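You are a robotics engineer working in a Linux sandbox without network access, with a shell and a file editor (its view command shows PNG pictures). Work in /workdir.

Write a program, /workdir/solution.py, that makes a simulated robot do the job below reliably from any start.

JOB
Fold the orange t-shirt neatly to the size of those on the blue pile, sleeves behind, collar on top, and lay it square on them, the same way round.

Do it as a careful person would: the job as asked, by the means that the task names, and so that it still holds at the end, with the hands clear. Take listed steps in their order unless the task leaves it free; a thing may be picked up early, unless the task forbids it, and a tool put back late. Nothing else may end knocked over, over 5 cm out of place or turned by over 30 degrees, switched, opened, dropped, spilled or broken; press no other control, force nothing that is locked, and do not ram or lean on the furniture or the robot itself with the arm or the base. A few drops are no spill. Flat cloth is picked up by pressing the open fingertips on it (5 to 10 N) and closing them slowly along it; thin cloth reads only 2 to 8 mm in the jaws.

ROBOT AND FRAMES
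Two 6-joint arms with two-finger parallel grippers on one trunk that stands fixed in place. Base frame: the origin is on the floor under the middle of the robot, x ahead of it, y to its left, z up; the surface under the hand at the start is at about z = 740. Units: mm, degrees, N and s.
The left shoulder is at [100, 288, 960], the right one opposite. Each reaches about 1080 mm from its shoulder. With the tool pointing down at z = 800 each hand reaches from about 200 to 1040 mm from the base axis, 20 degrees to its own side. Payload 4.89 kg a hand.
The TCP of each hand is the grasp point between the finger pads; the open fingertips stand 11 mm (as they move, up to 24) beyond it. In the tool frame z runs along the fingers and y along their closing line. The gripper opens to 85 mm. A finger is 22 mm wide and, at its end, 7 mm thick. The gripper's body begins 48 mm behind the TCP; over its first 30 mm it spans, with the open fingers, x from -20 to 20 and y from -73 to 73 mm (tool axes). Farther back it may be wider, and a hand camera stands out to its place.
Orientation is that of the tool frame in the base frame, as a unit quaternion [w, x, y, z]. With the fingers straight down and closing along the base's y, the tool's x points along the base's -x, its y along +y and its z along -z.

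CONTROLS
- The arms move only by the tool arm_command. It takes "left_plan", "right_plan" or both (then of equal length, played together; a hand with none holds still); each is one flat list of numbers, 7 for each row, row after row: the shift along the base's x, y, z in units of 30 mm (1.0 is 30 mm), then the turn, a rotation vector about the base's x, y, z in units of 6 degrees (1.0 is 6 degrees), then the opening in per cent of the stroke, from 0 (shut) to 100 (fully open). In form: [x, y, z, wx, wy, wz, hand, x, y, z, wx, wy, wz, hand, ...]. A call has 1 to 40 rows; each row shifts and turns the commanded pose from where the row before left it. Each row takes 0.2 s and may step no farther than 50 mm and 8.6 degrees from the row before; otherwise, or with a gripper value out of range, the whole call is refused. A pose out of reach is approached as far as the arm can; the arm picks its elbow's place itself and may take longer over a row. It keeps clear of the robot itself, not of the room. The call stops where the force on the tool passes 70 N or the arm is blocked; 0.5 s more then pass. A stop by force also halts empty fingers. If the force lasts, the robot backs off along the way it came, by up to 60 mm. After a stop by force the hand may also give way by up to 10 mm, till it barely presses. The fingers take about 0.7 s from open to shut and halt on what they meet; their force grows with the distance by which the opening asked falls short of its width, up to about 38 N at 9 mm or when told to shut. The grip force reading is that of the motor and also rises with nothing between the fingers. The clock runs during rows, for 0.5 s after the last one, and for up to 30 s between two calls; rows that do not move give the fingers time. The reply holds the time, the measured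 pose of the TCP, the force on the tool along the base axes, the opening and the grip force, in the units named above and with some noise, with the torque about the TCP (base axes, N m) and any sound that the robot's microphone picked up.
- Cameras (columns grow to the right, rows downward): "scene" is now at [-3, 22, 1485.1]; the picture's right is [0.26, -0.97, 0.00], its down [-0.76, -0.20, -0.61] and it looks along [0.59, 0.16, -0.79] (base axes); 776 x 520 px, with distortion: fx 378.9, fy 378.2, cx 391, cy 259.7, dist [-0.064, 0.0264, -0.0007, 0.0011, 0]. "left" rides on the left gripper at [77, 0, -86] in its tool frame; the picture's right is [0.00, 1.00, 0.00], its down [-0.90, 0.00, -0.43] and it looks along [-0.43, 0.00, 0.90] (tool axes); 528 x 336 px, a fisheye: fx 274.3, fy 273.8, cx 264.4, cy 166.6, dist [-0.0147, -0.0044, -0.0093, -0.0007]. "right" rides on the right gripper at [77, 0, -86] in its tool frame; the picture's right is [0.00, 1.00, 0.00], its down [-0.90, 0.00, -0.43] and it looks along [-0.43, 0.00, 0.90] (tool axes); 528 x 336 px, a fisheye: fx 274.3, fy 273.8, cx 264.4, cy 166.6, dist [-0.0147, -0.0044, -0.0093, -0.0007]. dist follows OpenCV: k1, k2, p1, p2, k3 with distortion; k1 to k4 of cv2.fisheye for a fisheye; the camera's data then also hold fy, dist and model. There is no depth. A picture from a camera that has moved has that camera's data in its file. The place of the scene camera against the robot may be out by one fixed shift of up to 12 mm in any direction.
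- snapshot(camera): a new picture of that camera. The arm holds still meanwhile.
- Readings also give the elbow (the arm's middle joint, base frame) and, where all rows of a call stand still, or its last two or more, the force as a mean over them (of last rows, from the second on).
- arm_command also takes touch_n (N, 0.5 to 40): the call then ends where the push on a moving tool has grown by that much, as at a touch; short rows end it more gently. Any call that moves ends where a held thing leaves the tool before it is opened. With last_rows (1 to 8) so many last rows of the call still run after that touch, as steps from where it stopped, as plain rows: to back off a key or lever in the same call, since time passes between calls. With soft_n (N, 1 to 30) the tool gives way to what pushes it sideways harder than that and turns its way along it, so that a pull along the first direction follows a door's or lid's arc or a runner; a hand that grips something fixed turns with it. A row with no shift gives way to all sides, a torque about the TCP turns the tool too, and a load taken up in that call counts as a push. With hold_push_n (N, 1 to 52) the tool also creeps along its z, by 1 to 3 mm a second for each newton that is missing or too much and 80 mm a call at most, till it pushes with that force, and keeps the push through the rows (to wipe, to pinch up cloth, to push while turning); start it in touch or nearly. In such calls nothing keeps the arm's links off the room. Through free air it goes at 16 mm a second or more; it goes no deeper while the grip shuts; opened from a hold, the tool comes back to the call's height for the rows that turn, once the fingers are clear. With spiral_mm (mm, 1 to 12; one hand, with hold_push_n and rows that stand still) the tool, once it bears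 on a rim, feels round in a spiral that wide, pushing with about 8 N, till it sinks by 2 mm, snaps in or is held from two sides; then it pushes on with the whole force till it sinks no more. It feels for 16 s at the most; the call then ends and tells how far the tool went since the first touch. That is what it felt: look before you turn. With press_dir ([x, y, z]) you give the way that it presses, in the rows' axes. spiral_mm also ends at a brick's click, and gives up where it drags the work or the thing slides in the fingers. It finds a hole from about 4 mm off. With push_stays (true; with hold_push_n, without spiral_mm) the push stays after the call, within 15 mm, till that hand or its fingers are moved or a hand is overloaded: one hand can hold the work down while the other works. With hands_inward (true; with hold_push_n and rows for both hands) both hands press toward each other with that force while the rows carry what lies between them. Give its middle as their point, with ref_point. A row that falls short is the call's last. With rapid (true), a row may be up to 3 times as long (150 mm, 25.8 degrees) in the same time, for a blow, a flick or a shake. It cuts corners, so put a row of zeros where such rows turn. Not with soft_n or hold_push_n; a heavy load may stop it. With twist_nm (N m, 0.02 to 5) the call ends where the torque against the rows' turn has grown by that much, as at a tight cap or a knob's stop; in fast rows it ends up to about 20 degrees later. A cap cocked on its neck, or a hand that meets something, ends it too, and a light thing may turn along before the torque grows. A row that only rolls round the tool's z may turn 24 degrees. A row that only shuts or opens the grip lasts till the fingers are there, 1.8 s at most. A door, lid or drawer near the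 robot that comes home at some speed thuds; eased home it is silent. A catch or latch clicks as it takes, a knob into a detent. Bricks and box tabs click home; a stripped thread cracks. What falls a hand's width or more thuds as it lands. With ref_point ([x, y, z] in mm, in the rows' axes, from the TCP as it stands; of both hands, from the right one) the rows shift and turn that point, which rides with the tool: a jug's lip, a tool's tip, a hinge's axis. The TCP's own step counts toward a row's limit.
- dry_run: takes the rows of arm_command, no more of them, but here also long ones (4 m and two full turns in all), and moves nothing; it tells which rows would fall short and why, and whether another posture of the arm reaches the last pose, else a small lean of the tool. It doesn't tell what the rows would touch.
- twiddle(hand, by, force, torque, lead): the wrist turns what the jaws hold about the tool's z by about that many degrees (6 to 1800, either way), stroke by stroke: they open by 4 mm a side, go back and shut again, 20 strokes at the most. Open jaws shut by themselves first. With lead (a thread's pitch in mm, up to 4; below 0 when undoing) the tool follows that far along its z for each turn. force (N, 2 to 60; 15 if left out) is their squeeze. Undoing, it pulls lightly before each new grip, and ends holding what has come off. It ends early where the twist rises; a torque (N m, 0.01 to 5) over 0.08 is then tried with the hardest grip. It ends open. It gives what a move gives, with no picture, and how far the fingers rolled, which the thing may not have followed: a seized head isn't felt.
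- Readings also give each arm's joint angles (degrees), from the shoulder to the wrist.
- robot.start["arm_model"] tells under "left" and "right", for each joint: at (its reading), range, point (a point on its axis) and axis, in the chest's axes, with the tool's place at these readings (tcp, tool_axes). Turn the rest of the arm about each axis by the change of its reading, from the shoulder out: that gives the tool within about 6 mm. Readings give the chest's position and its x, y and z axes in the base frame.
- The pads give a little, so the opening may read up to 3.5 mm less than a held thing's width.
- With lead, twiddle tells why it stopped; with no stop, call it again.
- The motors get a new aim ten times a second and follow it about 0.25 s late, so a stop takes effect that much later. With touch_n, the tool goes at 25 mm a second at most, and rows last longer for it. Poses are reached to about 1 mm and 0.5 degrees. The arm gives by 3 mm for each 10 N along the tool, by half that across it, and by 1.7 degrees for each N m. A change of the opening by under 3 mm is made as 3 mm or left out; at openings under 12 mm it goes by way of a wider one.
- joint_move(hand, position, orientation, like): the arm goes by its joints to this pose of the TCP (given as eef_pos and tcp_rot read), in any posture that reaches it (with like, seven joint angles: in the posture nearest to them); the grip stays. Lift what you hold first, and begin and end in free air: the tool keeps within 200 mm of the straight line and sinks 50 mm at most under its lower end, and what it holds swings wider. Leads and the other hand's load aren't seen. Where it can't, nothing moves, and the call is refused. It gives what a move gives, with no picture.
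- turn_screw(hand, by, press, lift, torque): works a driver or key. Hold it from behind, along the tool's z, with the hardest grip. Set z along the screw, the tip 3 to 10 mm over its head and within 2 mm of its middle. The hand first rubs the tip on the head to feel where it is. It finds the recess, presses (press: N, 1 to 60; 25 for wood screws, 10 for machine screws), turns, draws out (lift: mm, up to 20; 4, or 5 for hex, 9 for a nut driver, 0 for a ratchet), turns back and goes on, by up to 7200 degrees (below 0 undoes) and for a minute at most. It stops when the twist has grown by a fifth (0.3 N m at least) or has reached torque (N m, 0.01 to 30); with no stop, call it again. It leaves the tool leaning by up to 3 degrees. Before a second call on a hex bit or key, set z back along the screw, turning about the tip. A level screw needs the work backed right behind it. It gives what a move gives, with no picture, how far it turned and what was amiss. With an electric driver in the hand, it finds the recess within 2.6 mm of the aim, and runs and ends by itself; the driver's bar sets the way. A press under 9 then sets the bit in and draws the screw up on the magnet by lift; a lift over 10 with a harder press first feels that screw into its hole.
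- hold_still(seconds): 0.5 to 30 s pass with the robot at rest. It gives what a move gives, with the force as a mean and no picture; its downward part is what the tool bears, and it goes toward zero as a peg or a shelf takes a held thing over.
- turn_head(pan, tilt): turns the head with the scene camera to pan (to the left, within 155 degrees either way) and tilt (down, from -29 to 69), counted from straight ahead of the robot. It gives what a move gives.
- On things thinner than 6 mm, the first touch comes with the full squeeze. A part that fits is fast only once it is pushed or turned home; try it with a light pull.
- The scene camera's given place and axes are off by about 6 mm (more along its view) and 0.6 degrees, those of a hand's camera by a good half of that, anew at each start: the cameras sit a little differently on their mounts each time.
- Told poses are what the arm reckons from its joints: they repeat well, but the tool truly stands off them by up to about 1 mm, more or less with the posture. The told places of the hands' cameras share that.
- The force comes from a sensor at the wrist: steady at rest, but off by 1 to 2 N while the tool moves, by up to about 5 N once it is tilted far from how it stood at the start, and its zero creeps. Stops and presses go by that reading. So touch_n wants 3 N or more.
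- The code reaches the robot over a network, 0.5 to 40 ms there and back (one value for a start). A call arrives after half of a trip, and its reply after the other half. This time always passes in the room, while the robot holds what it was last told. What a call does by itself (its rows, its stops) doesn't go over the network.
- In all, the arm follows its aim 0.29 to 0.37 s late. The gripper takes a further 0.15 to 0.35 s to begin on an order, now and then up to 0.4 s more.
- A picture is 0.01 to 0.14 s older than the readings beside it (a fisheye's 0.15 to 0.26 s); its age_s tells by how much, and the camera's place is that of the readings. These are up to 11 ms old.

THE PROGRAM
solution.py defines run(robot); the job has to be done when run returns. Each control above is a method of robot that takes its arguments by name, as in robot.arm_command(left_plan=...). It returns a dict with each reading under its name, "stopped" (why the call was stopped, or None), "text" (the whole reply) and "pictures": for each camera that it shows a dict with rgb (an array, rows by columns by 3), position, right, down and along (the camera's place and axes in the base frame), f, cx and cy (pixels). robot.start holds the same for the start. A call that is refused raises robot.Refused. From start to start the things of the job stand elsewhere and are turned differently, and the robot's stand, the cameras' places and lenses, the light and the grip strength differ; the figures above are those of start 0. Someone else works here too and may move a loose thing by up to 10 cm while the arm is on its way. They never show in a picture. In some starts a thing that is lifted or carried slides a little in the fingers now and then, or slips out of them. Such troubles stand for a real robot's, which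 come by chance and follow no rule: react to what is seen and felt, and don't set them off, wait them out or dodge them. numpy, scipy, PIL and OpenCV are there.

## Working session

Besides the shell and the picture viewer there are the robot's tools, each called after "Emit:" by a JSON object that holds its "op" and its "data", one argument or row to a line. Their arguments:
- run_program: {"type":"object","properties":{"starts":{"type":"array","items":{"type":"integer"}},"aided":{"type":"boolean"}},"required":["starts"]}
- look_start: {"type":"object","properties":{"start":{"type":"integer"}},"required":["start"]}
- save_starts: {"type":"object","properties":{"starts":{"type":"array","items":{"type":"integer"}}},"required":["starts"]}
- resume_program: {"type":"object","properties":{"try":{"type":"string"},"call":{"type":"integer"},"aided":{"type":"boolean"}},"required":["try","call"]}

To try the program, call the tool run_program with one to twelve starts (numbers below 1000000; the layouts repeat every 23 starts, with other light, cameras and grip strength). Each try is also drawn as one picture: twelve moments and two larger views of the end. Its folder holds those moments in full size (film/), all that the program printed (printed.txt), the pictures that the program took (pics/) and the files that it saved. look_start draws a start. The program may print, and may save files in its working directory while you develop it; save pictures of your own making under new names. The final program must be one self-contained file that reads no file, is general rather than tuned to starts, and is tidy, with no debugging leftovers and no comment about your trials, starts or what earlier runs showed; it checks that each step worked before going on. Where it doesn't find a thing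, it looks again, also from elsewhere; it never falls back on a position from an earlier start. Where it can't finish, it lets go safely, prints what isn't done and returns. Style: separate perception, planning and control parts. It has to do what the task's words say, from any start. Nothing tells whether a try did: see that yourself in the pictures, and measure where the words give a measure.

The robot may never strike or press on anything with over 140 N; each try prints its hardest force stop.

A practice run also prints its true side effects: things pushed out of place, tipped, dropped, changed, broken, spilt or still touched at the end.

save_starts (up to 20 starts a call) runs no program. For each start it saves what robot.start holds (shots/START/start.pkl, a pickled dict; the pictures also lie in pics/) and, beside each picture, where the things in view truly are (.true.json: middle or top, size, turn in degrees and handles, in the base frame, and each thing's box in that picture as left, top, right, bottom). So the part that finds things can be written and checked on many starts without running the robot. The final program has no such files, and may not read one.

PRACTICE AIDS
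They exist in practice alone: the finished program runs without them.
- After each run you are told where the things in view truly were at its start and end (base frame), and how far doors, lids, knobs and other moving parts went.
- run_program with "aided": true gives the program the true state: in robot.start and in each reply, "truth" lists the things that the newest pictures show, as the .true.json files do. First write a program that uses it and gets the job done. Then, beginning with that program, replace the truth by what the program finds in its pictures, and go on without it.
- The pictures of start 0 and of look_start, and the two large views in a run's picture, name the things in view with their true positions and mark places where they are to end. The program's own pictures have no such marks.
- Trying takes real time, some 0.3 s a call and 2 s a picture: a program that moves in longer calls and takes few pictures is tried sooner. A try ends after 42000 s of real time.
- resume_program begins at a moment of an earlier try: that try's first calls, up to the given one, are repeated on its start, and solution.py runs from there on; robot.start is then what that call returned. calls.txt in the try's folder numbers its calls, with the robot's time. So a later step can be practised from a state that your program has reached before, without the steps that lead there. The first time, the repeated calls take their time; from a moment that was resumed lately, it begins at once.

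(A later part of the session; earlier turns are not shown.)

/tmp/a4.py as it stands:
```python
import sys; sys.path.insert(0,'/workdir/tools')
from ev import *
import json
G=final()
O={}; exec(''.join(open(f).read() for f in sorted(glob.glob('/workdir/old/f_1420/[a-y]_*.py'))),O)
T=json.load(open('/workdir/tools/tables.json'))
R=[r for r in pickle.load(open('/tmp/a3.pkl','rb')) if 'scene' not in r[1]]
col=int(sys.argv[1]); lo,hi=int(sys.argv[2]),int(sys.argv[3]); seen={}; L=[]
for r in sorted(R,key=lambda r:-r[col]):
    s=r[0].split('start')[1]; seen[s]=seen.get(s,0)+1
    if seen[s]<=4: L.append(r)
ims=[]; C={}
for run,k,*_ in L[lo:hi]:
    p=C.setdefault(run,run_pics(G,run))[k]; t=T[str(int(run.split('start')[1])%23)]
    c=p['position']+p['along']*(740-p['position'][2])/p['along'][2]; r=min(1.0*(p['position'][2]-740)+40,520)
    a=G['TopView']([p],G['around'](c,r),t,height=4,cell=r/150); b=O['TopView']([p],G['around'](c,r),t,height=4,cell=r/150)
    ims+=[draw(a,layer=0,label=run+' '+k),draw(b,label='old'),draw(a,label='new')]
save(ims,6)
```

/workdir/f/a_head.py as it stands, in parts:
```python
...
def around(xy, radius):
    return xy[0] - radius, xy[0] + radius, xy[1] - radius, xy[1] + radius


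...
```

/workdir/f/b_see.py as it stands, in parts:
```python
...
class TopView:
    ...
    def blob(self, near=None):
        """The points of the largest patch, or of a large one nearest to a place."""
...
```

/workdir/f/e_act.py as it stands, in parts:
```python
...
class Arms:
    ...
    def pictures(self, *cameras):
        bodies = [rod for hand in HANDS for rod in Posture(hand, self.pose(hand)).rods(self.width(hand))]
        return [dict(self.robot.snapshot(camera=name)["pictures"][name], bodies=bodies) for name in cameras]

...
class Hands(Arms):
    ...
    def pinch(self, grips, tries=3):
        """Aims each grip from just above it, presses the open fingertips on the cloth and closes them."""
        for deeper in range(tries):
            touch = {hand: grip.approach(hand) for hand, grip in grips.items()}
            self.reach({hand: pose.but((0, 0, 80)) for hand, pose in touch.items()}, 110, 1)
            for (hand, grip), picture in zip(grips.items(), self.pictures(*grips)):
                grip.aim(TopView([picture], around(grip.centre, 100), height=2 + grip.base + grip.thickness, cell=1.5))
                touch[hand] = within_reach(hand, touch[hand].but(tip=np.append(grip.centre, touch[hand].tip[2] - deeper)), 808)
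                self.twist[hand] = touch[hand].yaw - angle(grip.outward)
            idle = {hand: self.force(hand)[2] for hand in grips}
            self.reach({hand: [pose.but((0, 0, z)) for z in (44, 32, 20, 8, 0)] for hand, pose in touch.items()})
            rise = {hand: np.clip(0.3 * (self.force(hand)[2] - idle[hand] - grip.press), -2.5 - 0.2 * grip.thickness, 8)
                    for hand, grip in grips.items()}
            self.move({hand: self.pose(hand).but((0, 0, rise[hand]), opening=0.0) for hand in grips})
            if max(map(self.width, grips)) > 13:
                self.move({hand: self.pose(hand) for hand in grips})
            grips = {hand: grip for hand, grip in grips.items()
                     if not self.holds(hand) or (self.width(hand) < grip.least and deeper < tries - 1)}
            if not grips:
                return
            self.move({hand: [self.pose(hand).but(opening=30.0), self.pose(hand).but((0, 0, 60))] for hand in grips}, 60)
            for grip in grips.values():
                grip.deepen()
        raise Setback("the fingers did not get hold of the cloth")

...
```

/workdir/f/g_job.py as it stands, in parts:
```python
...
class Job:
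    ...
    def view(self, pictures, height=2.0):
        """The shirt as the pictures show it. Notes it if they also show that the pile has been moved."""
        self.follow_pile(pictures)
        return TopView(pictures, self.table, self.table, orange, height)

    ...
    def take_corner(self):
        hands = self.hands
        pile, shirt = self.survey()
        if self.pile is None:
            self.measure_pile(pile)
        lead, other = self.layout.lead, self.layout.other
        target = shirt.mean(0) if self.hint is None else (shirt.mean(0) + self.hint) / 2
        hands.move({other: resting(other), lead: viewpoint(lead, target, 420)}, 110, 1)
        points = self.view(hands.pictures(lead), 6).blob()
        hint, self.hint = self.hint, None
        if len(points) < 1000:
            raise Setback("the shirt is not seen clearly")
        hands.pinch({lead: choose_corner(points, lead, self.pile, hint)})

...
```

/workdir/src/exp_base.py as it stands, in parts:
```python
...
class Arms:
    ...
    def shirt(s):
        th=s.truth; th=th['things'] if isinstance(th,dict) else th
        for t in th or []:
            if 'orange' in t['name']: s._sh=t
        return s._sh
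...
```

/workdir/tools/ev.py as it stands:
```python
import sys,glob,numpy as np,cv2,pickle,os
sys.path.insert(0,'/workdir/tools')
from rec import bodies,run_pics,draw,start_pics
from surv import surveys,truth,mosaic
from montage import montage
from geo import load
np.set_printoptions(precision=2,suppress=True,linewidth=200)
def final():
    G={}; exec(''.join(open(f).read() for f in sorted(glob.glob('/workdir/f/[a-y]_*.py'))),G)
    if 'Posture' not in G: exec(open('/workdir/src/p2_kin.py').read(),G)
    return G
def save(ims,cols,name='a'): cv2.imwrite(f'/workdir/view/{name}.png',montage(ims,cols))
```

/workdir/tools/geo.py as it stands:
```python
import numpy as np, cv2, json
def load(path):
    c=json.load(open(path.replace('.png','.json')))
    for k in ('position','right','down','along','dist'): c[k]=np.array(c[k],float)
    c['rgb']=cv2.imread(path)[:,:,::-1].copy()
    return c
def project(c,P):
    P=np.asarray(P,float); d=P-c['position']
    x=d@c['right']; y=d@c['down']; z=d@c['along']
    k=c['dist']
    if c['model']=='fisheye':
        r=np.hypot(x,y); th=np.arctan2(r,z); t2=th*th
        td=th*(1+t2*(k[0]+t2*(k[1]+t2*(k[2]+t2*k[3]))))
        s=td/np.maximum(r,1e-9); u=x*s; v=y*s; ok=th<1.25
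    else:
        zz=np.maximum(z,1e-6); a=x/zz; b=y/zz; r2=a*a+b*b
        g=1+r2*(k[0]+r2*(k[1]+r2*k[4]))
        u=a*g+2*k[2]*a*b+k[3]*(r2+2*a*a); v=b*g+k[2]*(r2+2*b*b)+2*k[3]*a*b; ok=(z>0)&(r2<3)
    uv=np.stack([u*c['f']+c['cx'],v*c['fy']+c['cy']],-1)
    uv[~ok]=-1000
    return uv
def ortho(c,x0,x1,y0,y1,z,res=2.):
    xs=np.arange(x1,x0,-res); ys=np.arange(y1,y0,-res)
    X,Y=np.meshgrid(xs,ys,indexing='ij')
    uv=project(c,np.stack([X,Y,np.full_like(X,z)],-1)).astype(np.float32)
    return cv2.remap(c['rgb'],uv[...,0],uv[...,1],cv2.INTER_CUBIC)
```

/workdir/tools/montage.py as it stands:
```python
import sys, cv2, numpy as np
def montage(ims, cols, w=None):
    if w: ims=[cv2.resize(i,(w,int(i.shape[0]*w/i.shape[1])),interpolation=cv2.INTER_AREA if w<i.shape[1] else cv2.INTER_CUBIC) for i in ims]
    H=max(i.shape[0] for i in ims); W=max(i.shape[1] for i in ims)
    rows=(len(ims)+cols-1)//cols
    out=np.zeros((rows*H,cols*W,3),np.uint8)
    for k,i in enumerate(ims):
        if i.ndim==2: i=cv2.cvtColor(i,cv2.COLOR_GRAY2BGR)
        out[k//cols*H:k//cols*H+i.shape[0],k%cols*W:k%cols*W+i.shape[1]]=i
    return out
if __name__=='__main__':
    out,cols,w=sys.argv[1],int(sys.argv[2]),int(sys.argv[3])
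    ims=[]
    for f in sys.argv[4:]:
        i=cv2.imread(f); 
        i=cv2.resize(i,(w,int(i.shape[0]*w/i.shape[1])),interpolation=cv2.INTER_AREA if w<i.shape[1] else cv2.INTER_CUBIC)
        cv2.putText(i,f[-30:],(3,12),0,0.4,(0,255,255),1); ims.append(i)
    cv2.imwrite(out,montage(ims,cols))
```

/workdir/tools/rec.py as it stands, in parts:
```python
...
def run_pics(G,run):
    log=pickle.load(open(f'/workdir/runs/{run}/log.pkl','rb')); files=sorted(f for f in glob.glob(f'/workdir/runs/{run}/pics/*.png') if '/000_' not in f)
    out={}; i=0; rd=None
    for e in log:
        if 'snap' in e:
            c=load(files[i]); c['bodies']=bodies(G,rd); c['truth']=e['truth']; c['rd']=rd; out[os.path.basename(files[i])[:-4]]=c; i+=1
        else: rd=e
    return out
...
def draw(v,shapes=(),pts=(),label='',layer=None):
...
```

View /workdir/view/a.png

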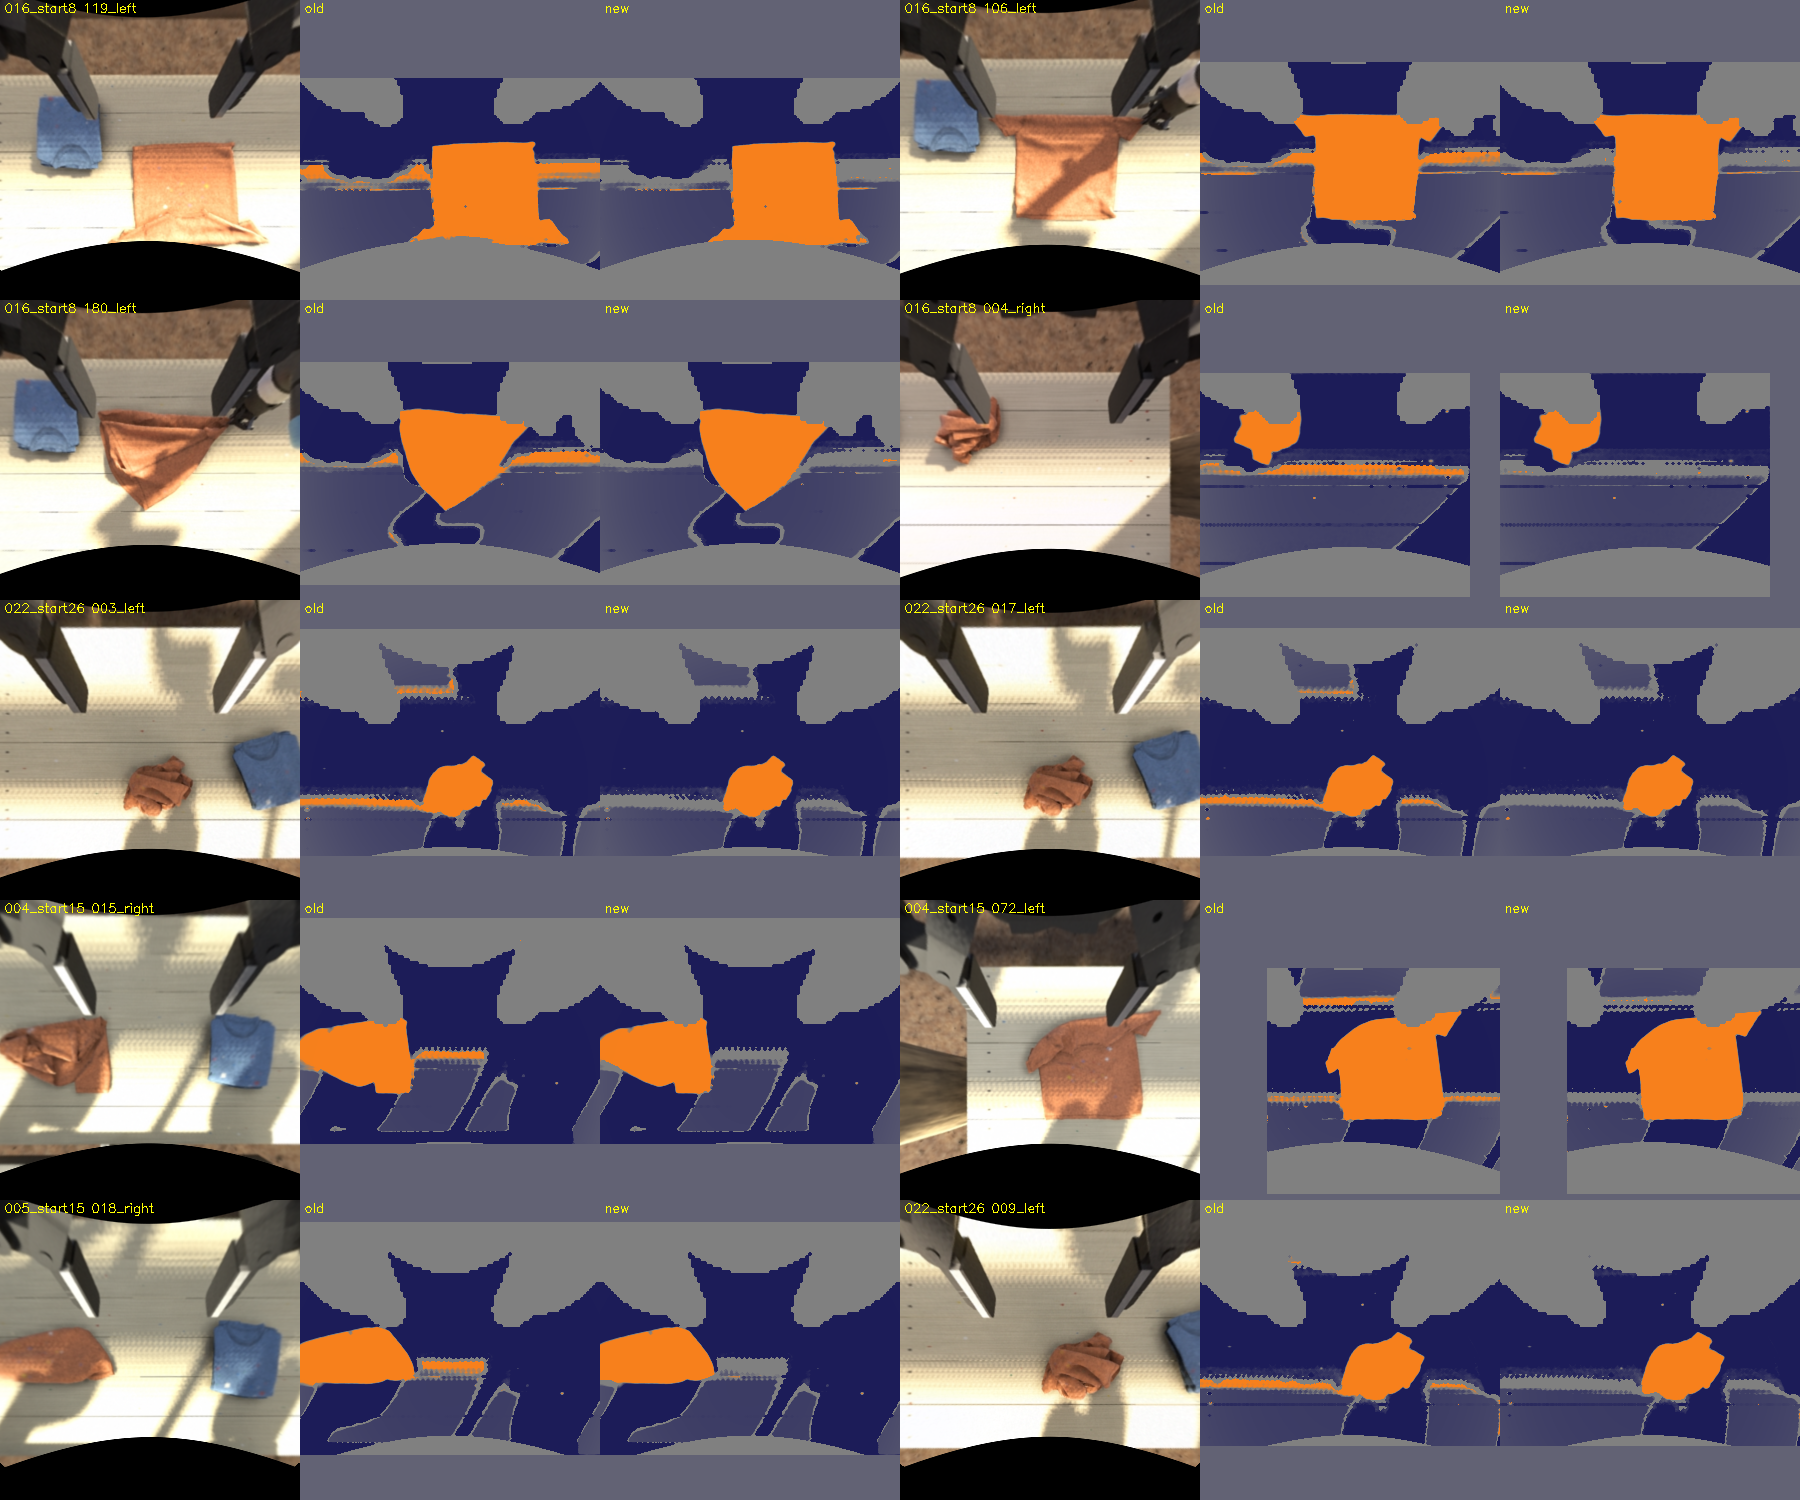

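```bash
cd /workdir && python3 /tmp/a4.py 4 0 10
```

```text
(no output)
```

View /workdir/view/a.png

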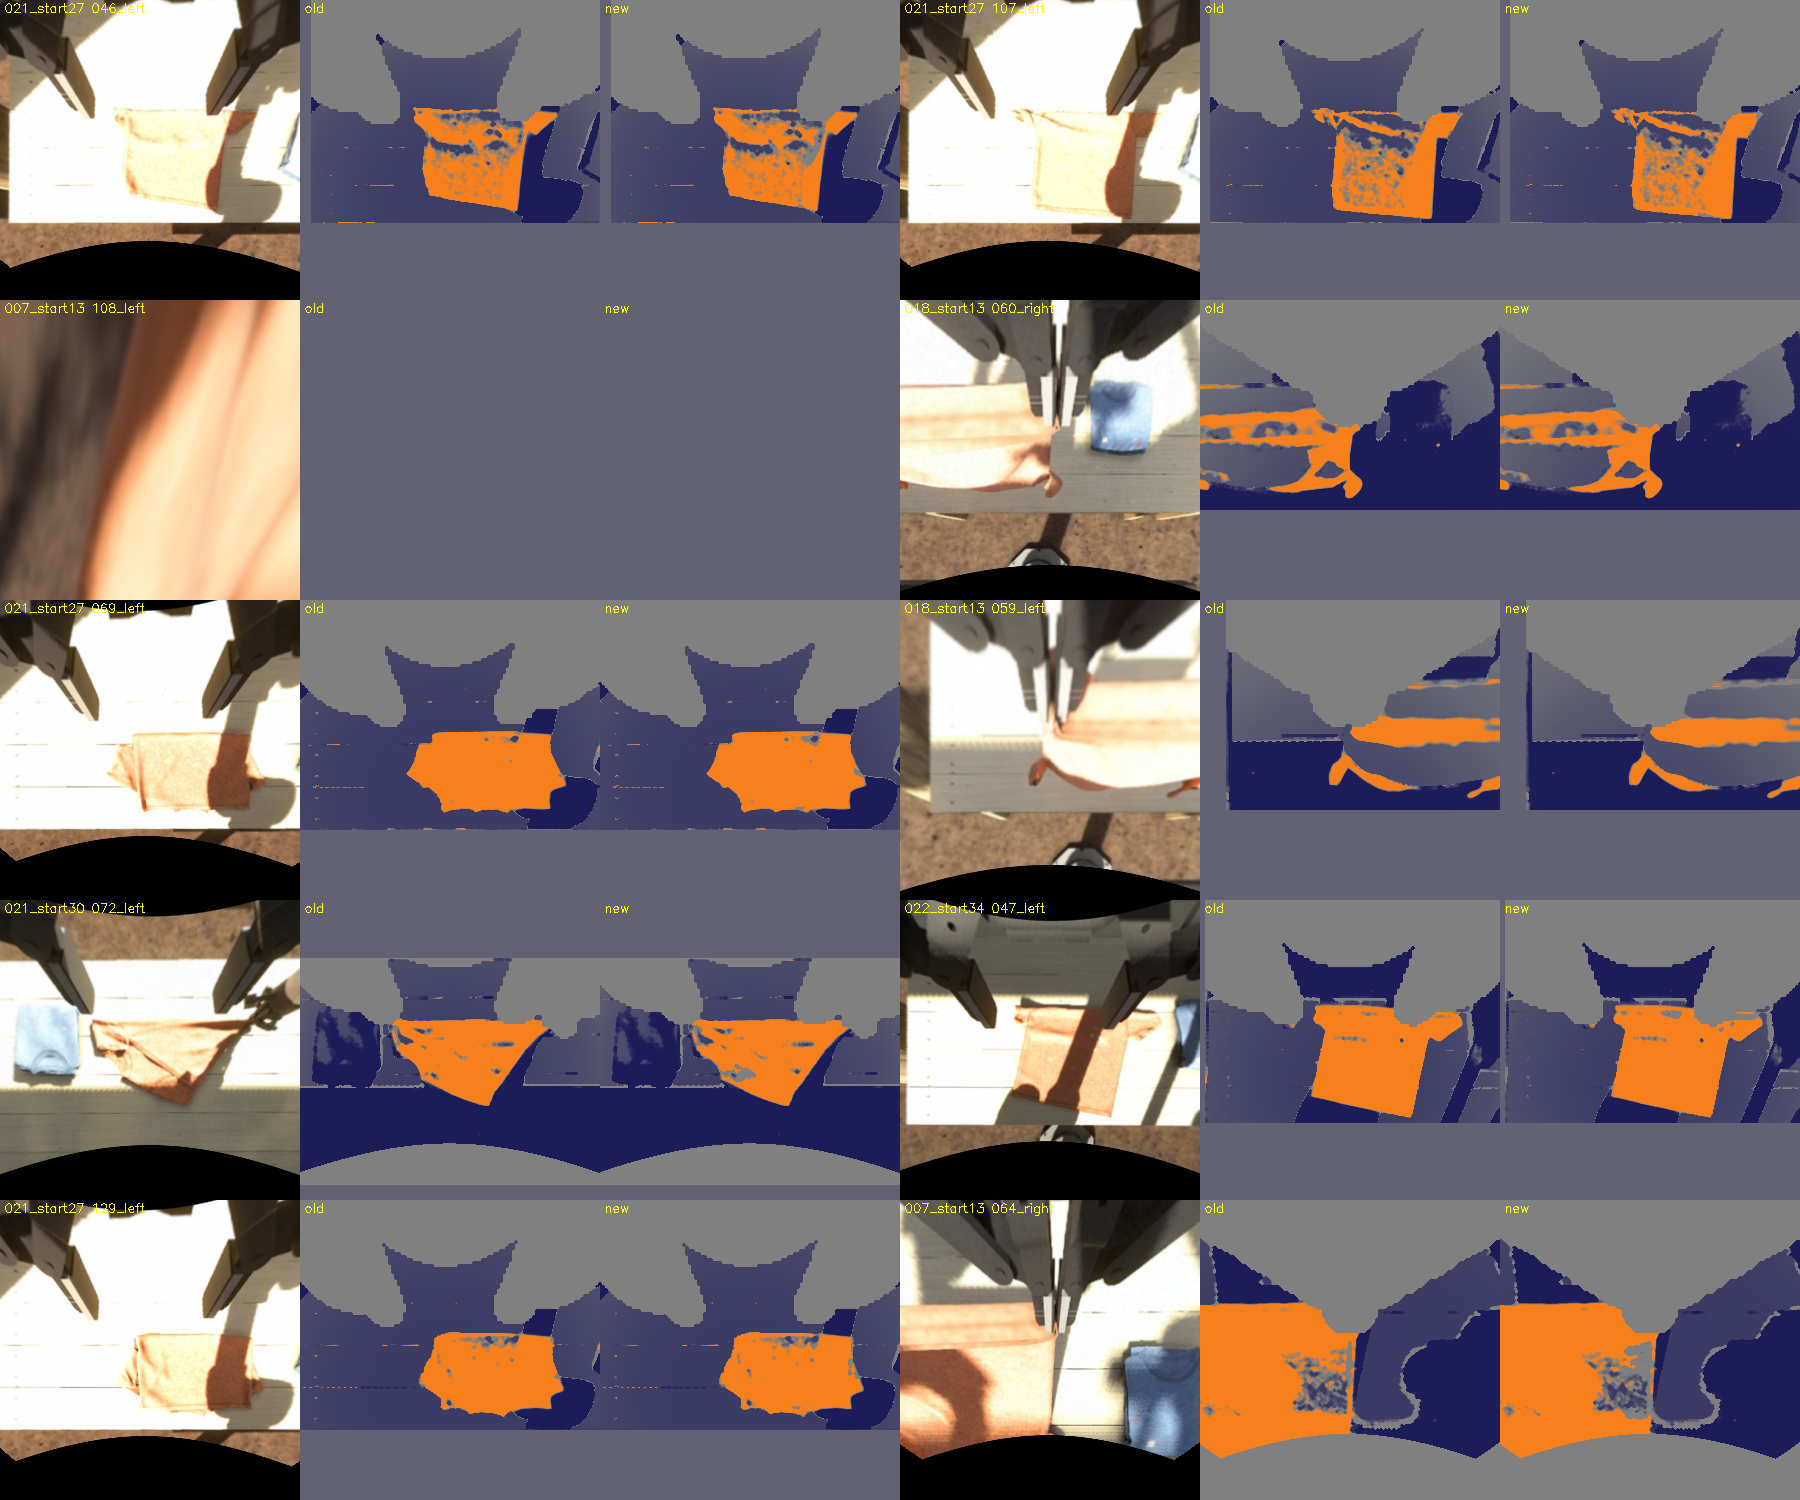

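```bash
cd /workdir && python3 - <<'E'
p='f/e_act.py'; s=open(p).read()
s=s.replace("around(grip.centre, 100), height","around(grip.centre, 140), height"); open(p,'w').write(s)
p='f/g_job.py'; s=open(p).read()
s=s.replace("points = self.view(hands.pictures(lead), 6).blob()","points = self.view(hands.pictures(lead), 6).blob(shirt.mean(0))"); open(p,'w').write(s)
E
cut -c1-230 runs/022_start34/debug.txt | tail -62; ls runs/022_start34/film; python3 - <<'E'
import pickle
L=pickle.load(open('/workdir/runs/022_start34/log.pkl','rb'))
t=[l['truth'] for l in L if 'snap' in l][-1]; print(t)
E
```

```text
#41 take_hem/pinch t60.2 W1196  | [510,256,823] y-12 l0 F[0.1,-0.2,-0.1] w31.5 | [440,-65,822] y-12 l0 F[0.0,-0.1,-0.5] w30.8
      aim [510.2,256.6] [3.1,9.6]
      aim [439.9,-64.8] [6.8,-1.5]
#44 take_hem/pinch t61.9 W1209  | [513,267,743] y-12 l0 F[-0.9,0.8,4.2] w31.5 | [446,-67,742] y-12 l0 F[-0.6,-0.4,2.7] w30.8
#45 take_hem/pinch t63.3 W1236  | [513,266,743] y-13 l0 F[0.0,-1.7,5.6] w2.3 | [447,-66,743] y-12 l0 F[0.3,1.8,5.1] w2.8
      folding_place F(592,9,0.0)
#46 fold_in_half/hang t65.8 W1282  | [423,179,1247] y-0 l0 F[0.0,-0.2,-0.4] w2.3 | [422,-160,1248] y-0 l0 F[0.1,1.0,-0.1] w2.3
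#47 fold_in_half t72.1 W1387  | [793,178,895] y-62 l12 F[0.3,-2.6,-0.6] w2.3 | [793,-160,895] y62 l12 F[0.4,1.1,-1.1] w2.3
      truth [[789,187,894],[793,-168,905],[705,-265,741],[717,222,741]] neck [598.0, -16.0, 742.0] top 905.0
      truth [[789,187,894],[792,-168,905],[705,-265,741],[717,222,741]] neck [598.0, -16.0, 742.0] top 905.0
      find_collar (F(584,-16,0.6),0.725)
#50 fold_in_half t76.0 W1456  | [607,156,755] y4 l0 F[0.4,-1.0,0.0] w2.3 | [633,-182,754] y5 l1 F[0.3,1.3,-0.3] w2.3
#51 fold_in_half/release t78.0 W1479  | [601,167,864] y4 l0 F[0.5,0.2,0.0] w24.4 | [629,-194,864] y4 l0 F[0.5,-0.4,-0.8] w23.7
      seam_depth -0.00528
#52 take_cuffs/look t79.5 W1483  | [740,133,1068] y0 l11 F[0.0,-0.5,-0.1] w85.1 | [740,-145,1068] y-0 l11 F[0.5,-1.1,-0.6] w85.1
      truth [[599,160,742],[625,-186,755],[705,-267,741],[717,222,742]] neck [595.0, -16.0, 742.0] top 769.0
      find_halved (F(594,-16,3.0),0.654)
      find_cuff ([741.9,211.8],[0.5,0.9])
      find_cuff ([765.9,-244.4],[0.6,-0.8])
#55 take_cuffs/pinch t81.8 W1490  | [738,204,822] y-28 l0 F[-0.2,0.8,0.3] w30.8 | [761,-238,822] y34 l0 F[0.5,-0.2,-1.0] w30.8
      aim [737.9,204.3] [-0.5,-0.9]
      aim [761.2,-237.3] [-4.5,6.6]
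#58 take_cuffs/pinch t83.5 W1507  | [737,204,742] y-28 l0 F[0.1,0.9,2.3] w30.8 | [757,-230,742] y34 l0 F[0.2,-0.4,2.1] w30.8
#59 take_cuffs/pinch t85.0 W1542  | [737,203,743] y-28 l0 F[-0.6,-1.1,5.9] w2.8 | [757,-230,743] y34 l0 F[-0.2,0.2,4.4] w3.2
#60 take_cuffs t85.8 W1564  | [738,204,748] y-28 l0 F[0.5,0.0,0.0] w2.8 | [757,-231,748] y34 l0 F[0.1,0.1,-0.8] w3.2
#61 take_cuffs/tauten t86.6 W1585  | [736,215,748] y-28 l0 F[-0.1,-0.4,0.0] w2.8 | [757,-232,748] y34 l0 F[0.1,0.3,-0.6] w3.2
#62 fold_sides t89.0 W1650  | [741,-30,756] y34 l0 F[0.0,-0.2,-0.3] w2.3 | [757,-232,748] y34 l0 F[0.5,-0.5,-0.6] w3.2
#63 fold_sides/release t91.2 W1692  | [771,-72,867] y34 l0 F[0.3,-0.2,-0.9] w23.7 | [757,-231,748] y34 l0 F[0.4,-0.6,-0.4] w3.2
#64 fold_sides t93.2 W1725  | [732,290,1036] y-0 l13 F[0.1,-0.8,-0.5] w85.1 | [757,-231,749] y34 l0 F[0.1,-0.5,-0.5] w3.2
#65 fold_sides t95.5 W1765  | [733,290,1037] y-0 l13 F[0.0,-0.7,0.4] w85.1 | [736,17,762] y-28 l0 F[0.6,-0.8,-0.3] w3.2
#66 fold_sides/release t97.7 W1796  | [733,290,1036] y-0 l13 F[0.6,-0.7,0.1] w85.1 | [760,62,872] y-28 l0 F[0.3,0.2,-0.5] w23.9
#67 measure_pile/look t99.5 W1798  | [733,290,1036] y-0 l13 F[0.2,-0.6,-0.4] w85.1 | [754,-385,1037] y-0 l13 F[0.6,-0.5,-1.2] w85.1
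      truth [[621,24,758],[625,-74,751],[687,33,780],[729,-34,757]] neck [598.0, -22.0, 742.0] top 783.0
      measure_pile F(717,-386,181.8)
      stacking_place F(657,-388,181.8)
#69 stack/slide_pile t102.1 W1803  | [519,450,1060] y0 l0 F[0.6,0.1,0.0] w85.1 | [878,-381,897] y2 l9 F[0.3,-1.2,-0.8] w85.1
#70 stack/slide_pile t105.0 W1807  | [520,450,1060] y0 l0 F[0.8,0.0,-0.3] w85.1 | [878,-381,735] y2 l14 F[0.1,-1.1,-0.9] w85.1
#71 stack/slide_pile t107.0 W1811  | [520,450,1060] y0 l0 F[0.8,0.2,-0.6] w85.1 | [787,-384,737] y2 l21 F[0.7,-1.1,-1.2] w85.1
#72 stack/slide_pile t109.3 W1814  | [520,450,1060] y0 l0 F[-0.1,-0.1,-1.0] w85.1 | [827,-383,897] y2 l18 F[0.3,-1.3,-1.0] w85.1
#73 measure_pile/look t111.4 W1818  | [520,450,1060] y0 l0 F[-0.4,0.1,-0.5] w85.1 | [692,-388,1038] y-0 l13 F[0.2,-0.9,-1.0] w85.1
      measure_pile F(664,-386,181.3)
#75 stack t113.3 W1822  | [723,15,1043] y-0 l7 F[0.4,0.0,-1.0] w85.1 | [699,-386,1036] y0 l13 F[0.6,-0.8,-0.8] w85.1
      extent (F(717,-2,3.0),[243.4,221.4])
#78 stack/pinch t115.4 W1827  | [827,94,827] y-87 l9 F[0.1,-0.5,-0.2] w35.2 | [836,-84,825] y93 l9 F[0.2,-1.2,-0.9] w34.7
      aim [827.0,92.5] [0.7,5.0]
      aim [836.3,-84.6] [-0.4,8.0]
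#81 stack/pinch t118.0 W1859  | [828,97,747] y-87 l9 F[0.7,-0.5,1.2] w35.2 | [836,-76,748] y93 l9 F[0.3,-0.7,0.7] w35.2
#82 stack/pinch t119.4 W1889  | [828,96,748] y-87 l9 F[-1.3,-0.6,7.5] w4.4 | [836,-76,748] y93 l9 F[-1.0,-1.5,6.6] w3.9
#83 stack t123.1 W1979  | [814,-287,1046] y-89 l48 F[-1.7,0.5,-1.4] w3.9 | [820,-478,1046] y91 l0 F[0.2,0.4,-0.6] w3.7
      truth [[794,-359,844],[798,-428,837],[766,-413,888],[796,-393,929]] neck [803.0, -394.0, 812.0] top 1061.0
      truth [[796,-359,844],[802,-428,837],[769,-413,887],[798,-393,929]] neck [806.0, -394.0, 812.0] top 1061.0
#86 stack t126.7 W2070  | [554,-293,794] y-89 l1 F[2.2,-1.9,2.8] w4.4 | [558,-483,793] y92 l1 F[3.6,2.0,4.7] w4.4
#87 stack/release t129.9 W2144  | [511,-293,901] y-89 l1 F[0.4,0.6,-1.0] w23.9 | [514,-484,901] y91 l0 F[-0.1,-0.7,-0.8] w23.9
#88 inspect t133.2 W2151  | [520,450,1061] y-0 l0 F[0.2,-0.1,-0.3] w23.9 | [699,-385,1077] y0 l13 F[0.5,-1.4,-1.0] w85.1
      truth [[743,-353,783],[750,-424,792],[675,-451,784],[641,-350,782]] neck [778.0, -393.0, 789.0] top 818.0
      extent (F(664,-380,181.3),[234.2,222.9])
>>> The shirt measures 234 by 223 mm and lies within 10 mm of the pile's edges.
#90 leave/slide_pile t134.9 W2156  | [520,450,1060] y-0 l0 F[0.3,0.0,-0.3] w23.9 | [503,-389,896] y2 l14 F[0.8,0.2,0.0] w85.1
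#91 leave/slide_pile t136.9 W2159  | [520,450,1060] y-0 l0 F[0.0,0.2,-0.2] w23.9 | [502,-389,736] y1 l14 F[0.2,0.3,-0.4] w85.1
#92 leave/slide_pile t138.9 W2187  | [520,450,1060] y-0 l0 F[-0.2,0.3,-0.2] w23.9 | [586,-388,739] y2 l21 F[-2.8,0.1,3.8] w85.6
#93 leave/slide_pile t140.4 W2193  | [520,450,1060] y-0 l0 F[-0.1,0.5,0.3] w23.9 | [546,-389,897] y2 l21 F[0.2,0.0,-0.3] w85.1
#94 leave t141.4 W2195  | [520,450,1060] y0 l0 F[0.9,0.2,-0.2] w23.9 | [520,-450,1061] y-0 l0 F[0.7,-0.1,-0.8] w85.1
00_0s.png
01_8s.png
02_19s.png
03_36s.png
04_48s.png
05_60s.png
06_78s.png
07_89s.png
08_102s.png
09_115s.png
10_130s.png
11_141s.png
[{'name': 'orange t-shirt', 'centre': [651.0, -388.0, 796.0], 'corners': [[765.0, -480.0, 795.0], [723.0, -266.0, 795.0], [541.0, -296.0, 795.0], [550.0, -498.0, 793.0]], 'top_z': 818.0, 'own_corners': [[743.0, -353.0, 783.0], [750.0, -424.0, 792.0], [675.0, -451.0, 784.0], [641.0, -350.0, 782.0]], 'lies_open': 0.27, 'neck': [778.0, -393.0, 789.0]}, {'name': 'folded t-shirt', 'centre': [663.0, -384.0, 771.0], 'size': [215.0, 244.0, 21.0], 'yaw': -88.0, 'tilt': 0, 'foot_top_z': [761.0, 781.0]}, {'name': 'folded t-shirt', 'centre': [664.0, -391.0, 750.0], 'size': [215.0, 244.0, 21.0], 'yaw': -90.0, 'tilt': 0, 'foot_top_z': [738.0, 762.0]}]
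```

View /workdir/runs/022_start34/film.png

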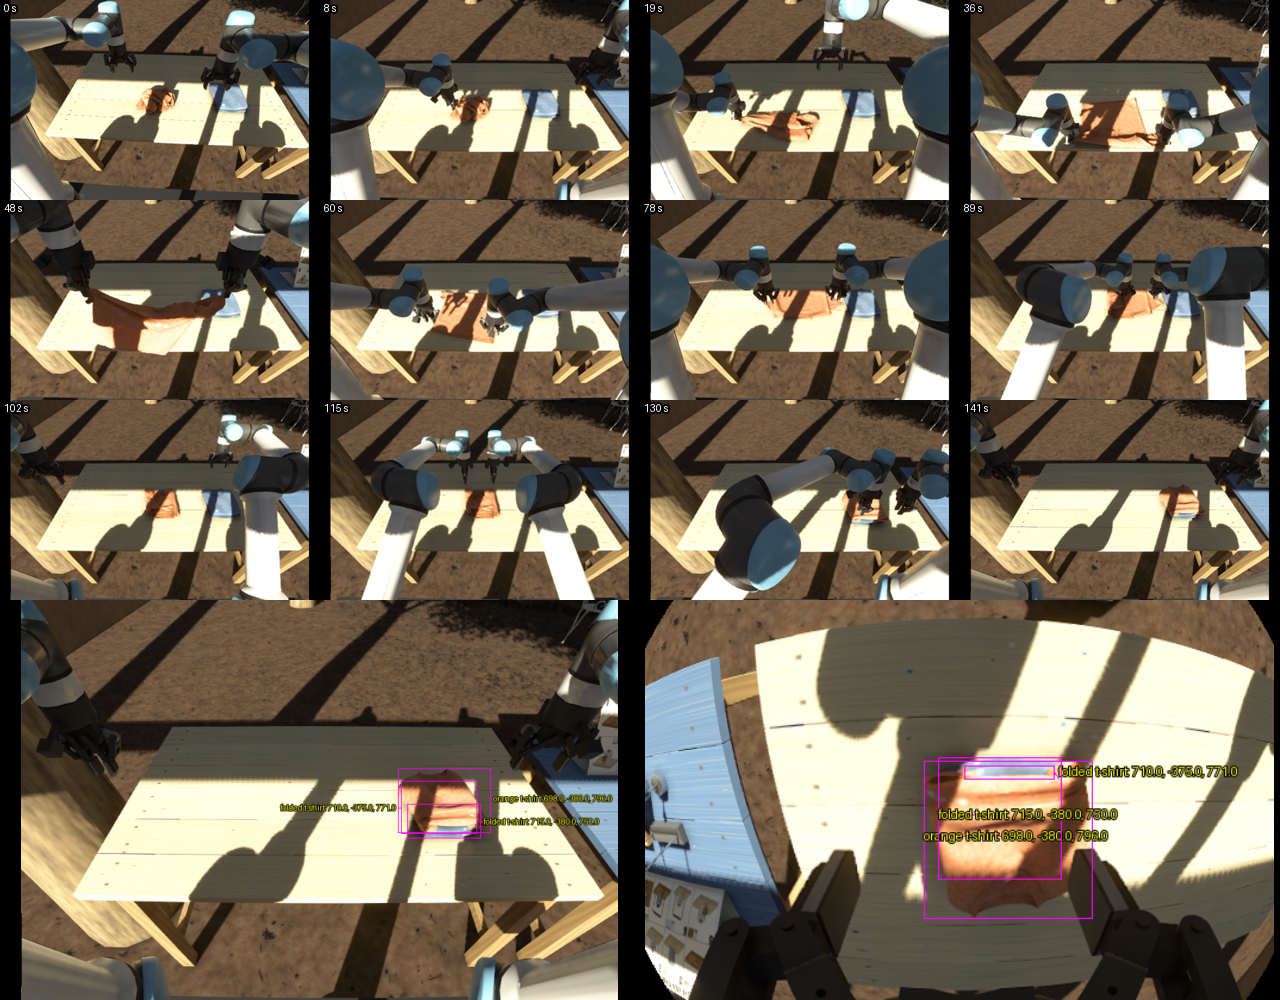

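```bash
cd /workdir && cat > /tmp/a7.py <<'E'
import sys; sys.path.insert(0,'/workdir/tools')
from ev import *
G=final(); ims=[]
def crop(p,c,r,h,label):
    v=G['TopView']([p],G['around'](np.array(c,float),r),None,height=h,cell=r/220); im=draw(v,layer=0,label=label)
    return (255*(im/255.)**1.6).astype(np.uint8)
A=run_pics(G,'022_start34'); ks=list(A); print(ks)
ims+=[crop(A[ks[-10]],(720,0),270,4,ks[-10])] if 0 else []
for k in ks[-13:]:
    im=cv2.cvtColor(A[k]['rgb'],cv2.COLOR_RGB2BGR); cv2.putText(im,k,(4,14),0,.5,(255,0,0)); ims.append(im)
ims=ims[-9:]
save(ims,3)
E
python3 /tmp/a7.py
```

```text
['003_left', '004_right', '005_scene', '007_right', '009_left', '012_left', '019_right', '021_right', '032_right', '035_right', '047_left', '048_right', '051_left', '052_right', '059_left', '060_right', '065_left', '066_right', '068_left', '069_right', '083_right', '091_right', '093_left', '094_right', '097_left', '098_right', '103_left', '104_right', '109_right']
```

View /workdir/view/a.png

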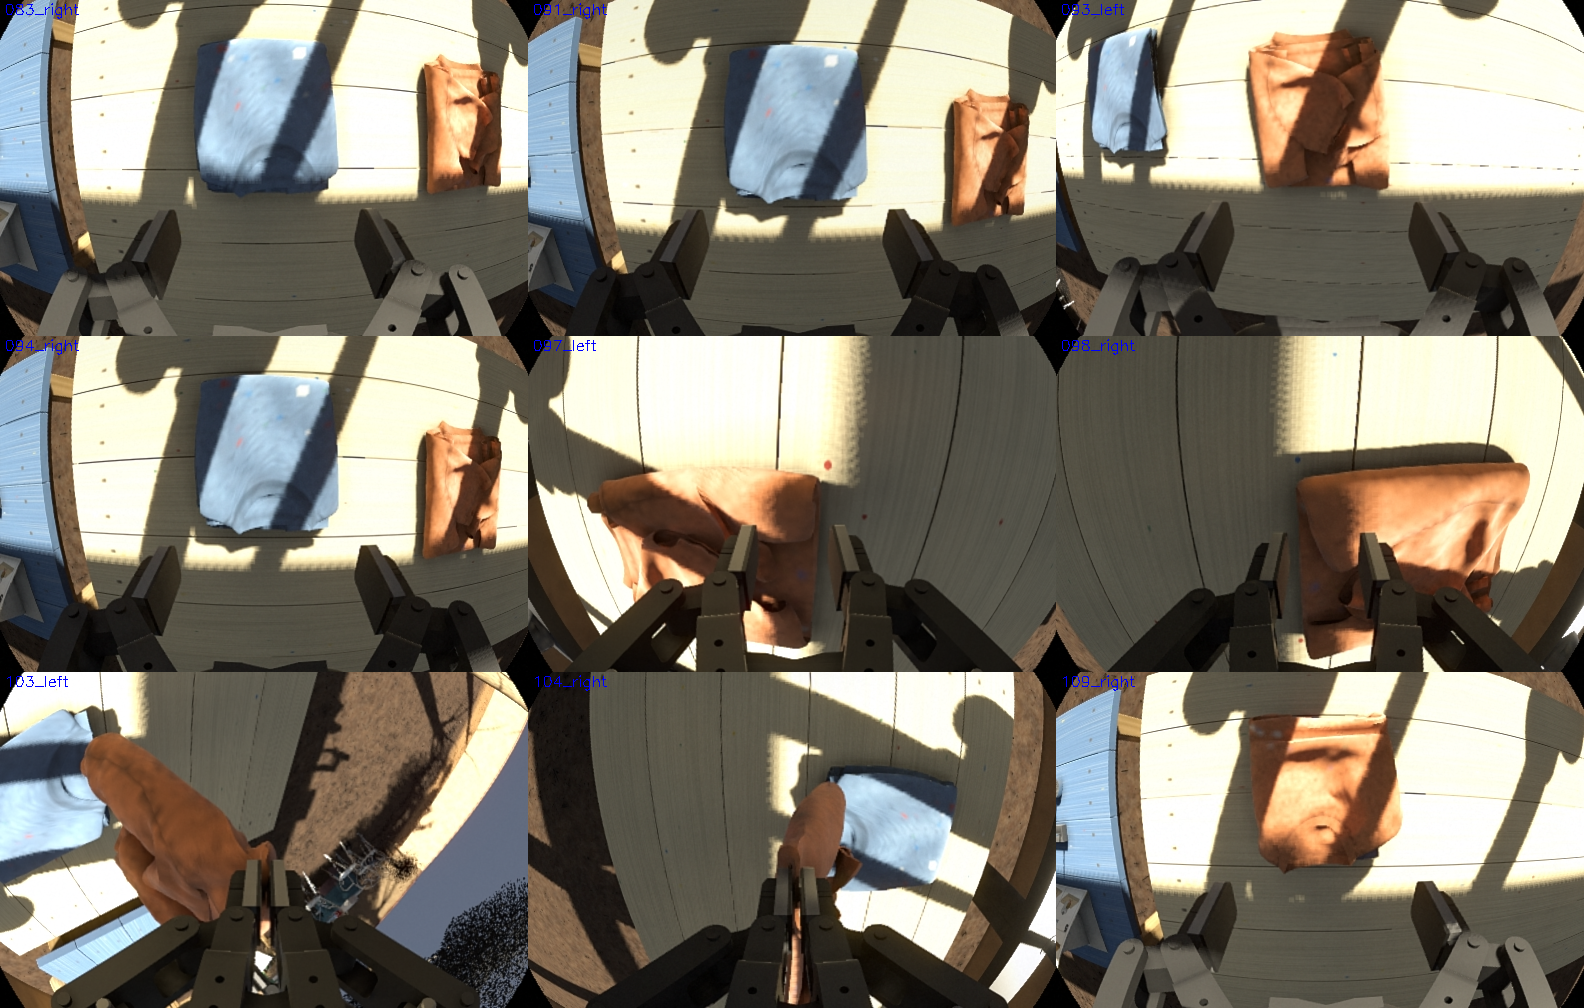

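```bash
cd /workdir && cat > /tmp/a8.py <<'E'
import cv2,numpy as np
a=cv2.imread('/workdir/runs/022_start34/film/11_141s.png'); print(a.shape)
b=cv2.imread('/workdir/runs/022_start34/pics/109_right.png')
c=cv2.imread('/workdir/runs/022_start34/film/09_115s.png')
h,w=a.shape[:2]
f=lambda im,x0,x1,y0,y1: cv2.resize(im[int(y0):int(y1),int(x0):int(x1)],(600,600),interpolation=cv2.INTER_CUBIC)
cv2.imwrite('/workdir/view/a.png',np.hstack([f(c,.40*w,.60*w,.38*h,.68*h),f(a,.60*w,.80*w,.38*h,.68*h),f(b,165,375,20,230)]))
E
python3 /tmp/a8.py
```

```text
(400, 640, 3)
```

View /workdir/view/a.png

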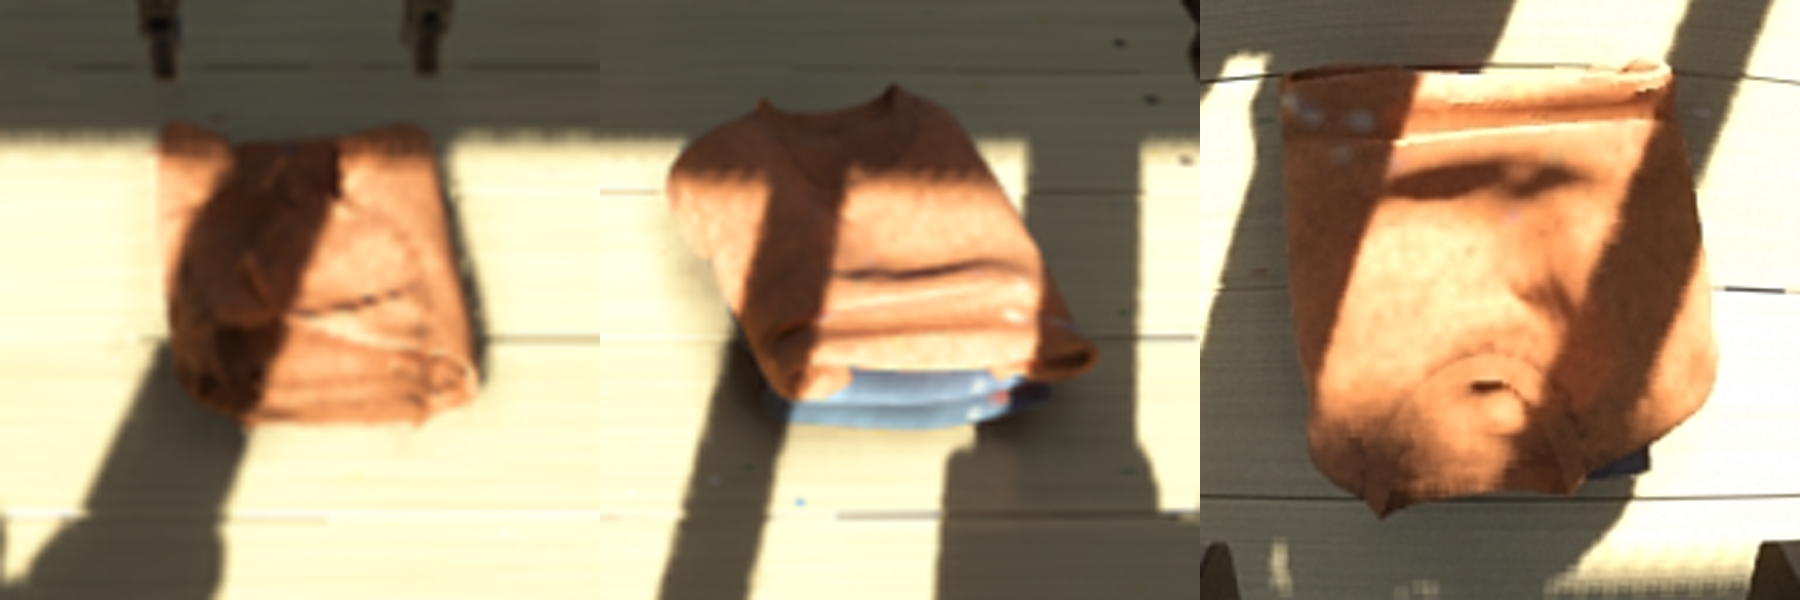

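```bash
cd /workdir && for r in 016_start13 018_start13 019_start8 020_start8 017_start8 012_start5 015_start5; do echo == $r; grep -h "truth" runs/$r/debug.txt 2>/dev/null | uniq | tail -5 | cut -c1-150; done; cat x/drv.py x/v2.py
```

```text
== 016_start13
      truth [[522,261,742],[471,-80,748],[579,-167,741],[628,281,741]] neck [472.0, 85.0, 742.0] top 772.0
      truth [[496,115,758],[484,5,761],[599,74,769],[660,110,763]] neck [475.0, 90.0, 742.0] top 787.0
      truth [[825,-259,830],[837,-365,823],[800,-342,891],[787,-252,905]] neck [853.0, -281.0, 805.0] top 1055.0
      truth [[828,-260,830],[840,-365,823],[801,-340,891],[789,-254,904]] neck [855.0, -281.0, 805.0] top 1055.0
      truth [[810,-277,783],[800,-368,783],[691,-377,782],[715,-252,787]] neck [830.0, -283.0, 791.0] top 818.0
== 018_start13
      truth [[757,231,938],[755,-101,945],[588,-85,741],[594,338,747]] neck [482.0, 88.0, 742.0] top 957.0
      truth [[757,231,939],[755,-100,946],[584,-114,741],[623,276,741]] neck [467.0, 90.0, 742.0] top 958.0
      truth [[757,231,939],[755,-100,946],[584,-114,741],[623,276,741]] neck [467.0, 90.0, 742.0] top 957.0
      truth [[757,231,939],[756,-100,946],[584,-114,741],[623,276,741]] neck [467.0, 90.0, 742.0] top 957.0
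      truth [[758,231,938],[755,-100,945],[572,-86,741],[620,238,741]] neck [467.0, 90.0, 742.0] top 957.0
== 019_start8
      truth [[536,-255,891],[535,86,903],[630,166,745],[588,-326,750]] neck [719.0, -94.0, 742.0] top 912.0
      truth [[706,-260,742],[710,86,751],[633,168,743],[588,-327,750]] neck [723.0, -95.0, 742.0] top 766.0
      truth [[696,-259,742],[707,76,752],[629,176,749],[580,-341,747]] neck [706.0, -99.0, 742.0] top 765.0
== 020_start8
      truth [[701,-263,742],[709,82,752],[634,166,743],[592,-327,750]] neck [723.0, -93.0, 742.0] top 765.0
      truth [[690,-134,750],[698,-42,754],[590,-135,787],[549,-70,751]] neck [712.0, -106.0, 742.0] top 787.0
      truth [[559,255,818],[559,348,816],[607,357,878],[553,307,923]] neck [543.0, 291.0, 802.0] top 1056.0
      truth [[559,255,818],[559,348,816],[606,357,878],[552,307,923]] neck [543.0, 291.0, 802.0] top 1056.0
      truth [[601,251,791],[580,328,792],[686,357,783],[709,302,787]] neck [576.0, 276.0, 798.0] top 819.0
== 017_start8
      truth [[413,-249,941],[408,81,952],[613,164,754],[574,-324,753]] neck [703.0, -93.0, 742.0] top 952.0
      truth [[415,-249,941],[408,81,951],[600,72,741],[567,-296,750]] neck [705.0, -94.0, 742.0] top 952.0
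      truth [[414,-249,941],[408,81,952],[604,76,741],[576,-268,750]] neck [715.0, -96.0, 742.0] top 952.0
      truth [[414,-249,942],[408,81,952],[604,76,741],[576,-268,750]] neck [715.0, -96.0, 742.0] top 952.0
      truth [[413,-249,941],[408,81,951],[605,72,741],[572,-274,748]] neck [711.0, -98.0, 742.0] top 952.0
== 012_start5
== 015_start5


# ---- resume driver
def state(p, table, pile, lead):
    job = Job(p); job.table = table; job.pile = pile; job.layout = Layout(table, pile, lead); return job
def wrapped(f):
    def run(robot):
        p = Proxy(robot); _print = print
        globals()['print'] = lambda *a: (_print('#%d' % p.n, *a), dbg('>>>', *a))
        p.log.append({k: v for k, v in robot.start.items() if k != 'pictures'})
        try: f(p)
        finally: pickle.dump(p.log, open('log.pkl', 'wb'))
    return run
def hem_state(p):
    if p.start['left_eef_pos'][1] < 150: job = state(p, (188, 992, -752, 652), Frame((792, 313), -2.2), 'right')
    else: job = state(p, (385, 1190, -700, 700), Frame((715, -334), 176.4), 'left')
    job.hands.twist = {'left': -90.0, 'right': 90.0}
    return job
@wrapped
def run(p):
    job = hem_state(p)
    try:
        shirt, grips = job.take_cuffs(job.fold_in_half()); job.fold_sides(shirt, grips); job.stack(shirt); job.inspect()
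    except Setback as s: print('Setback', s)
    else: job.leave()
```

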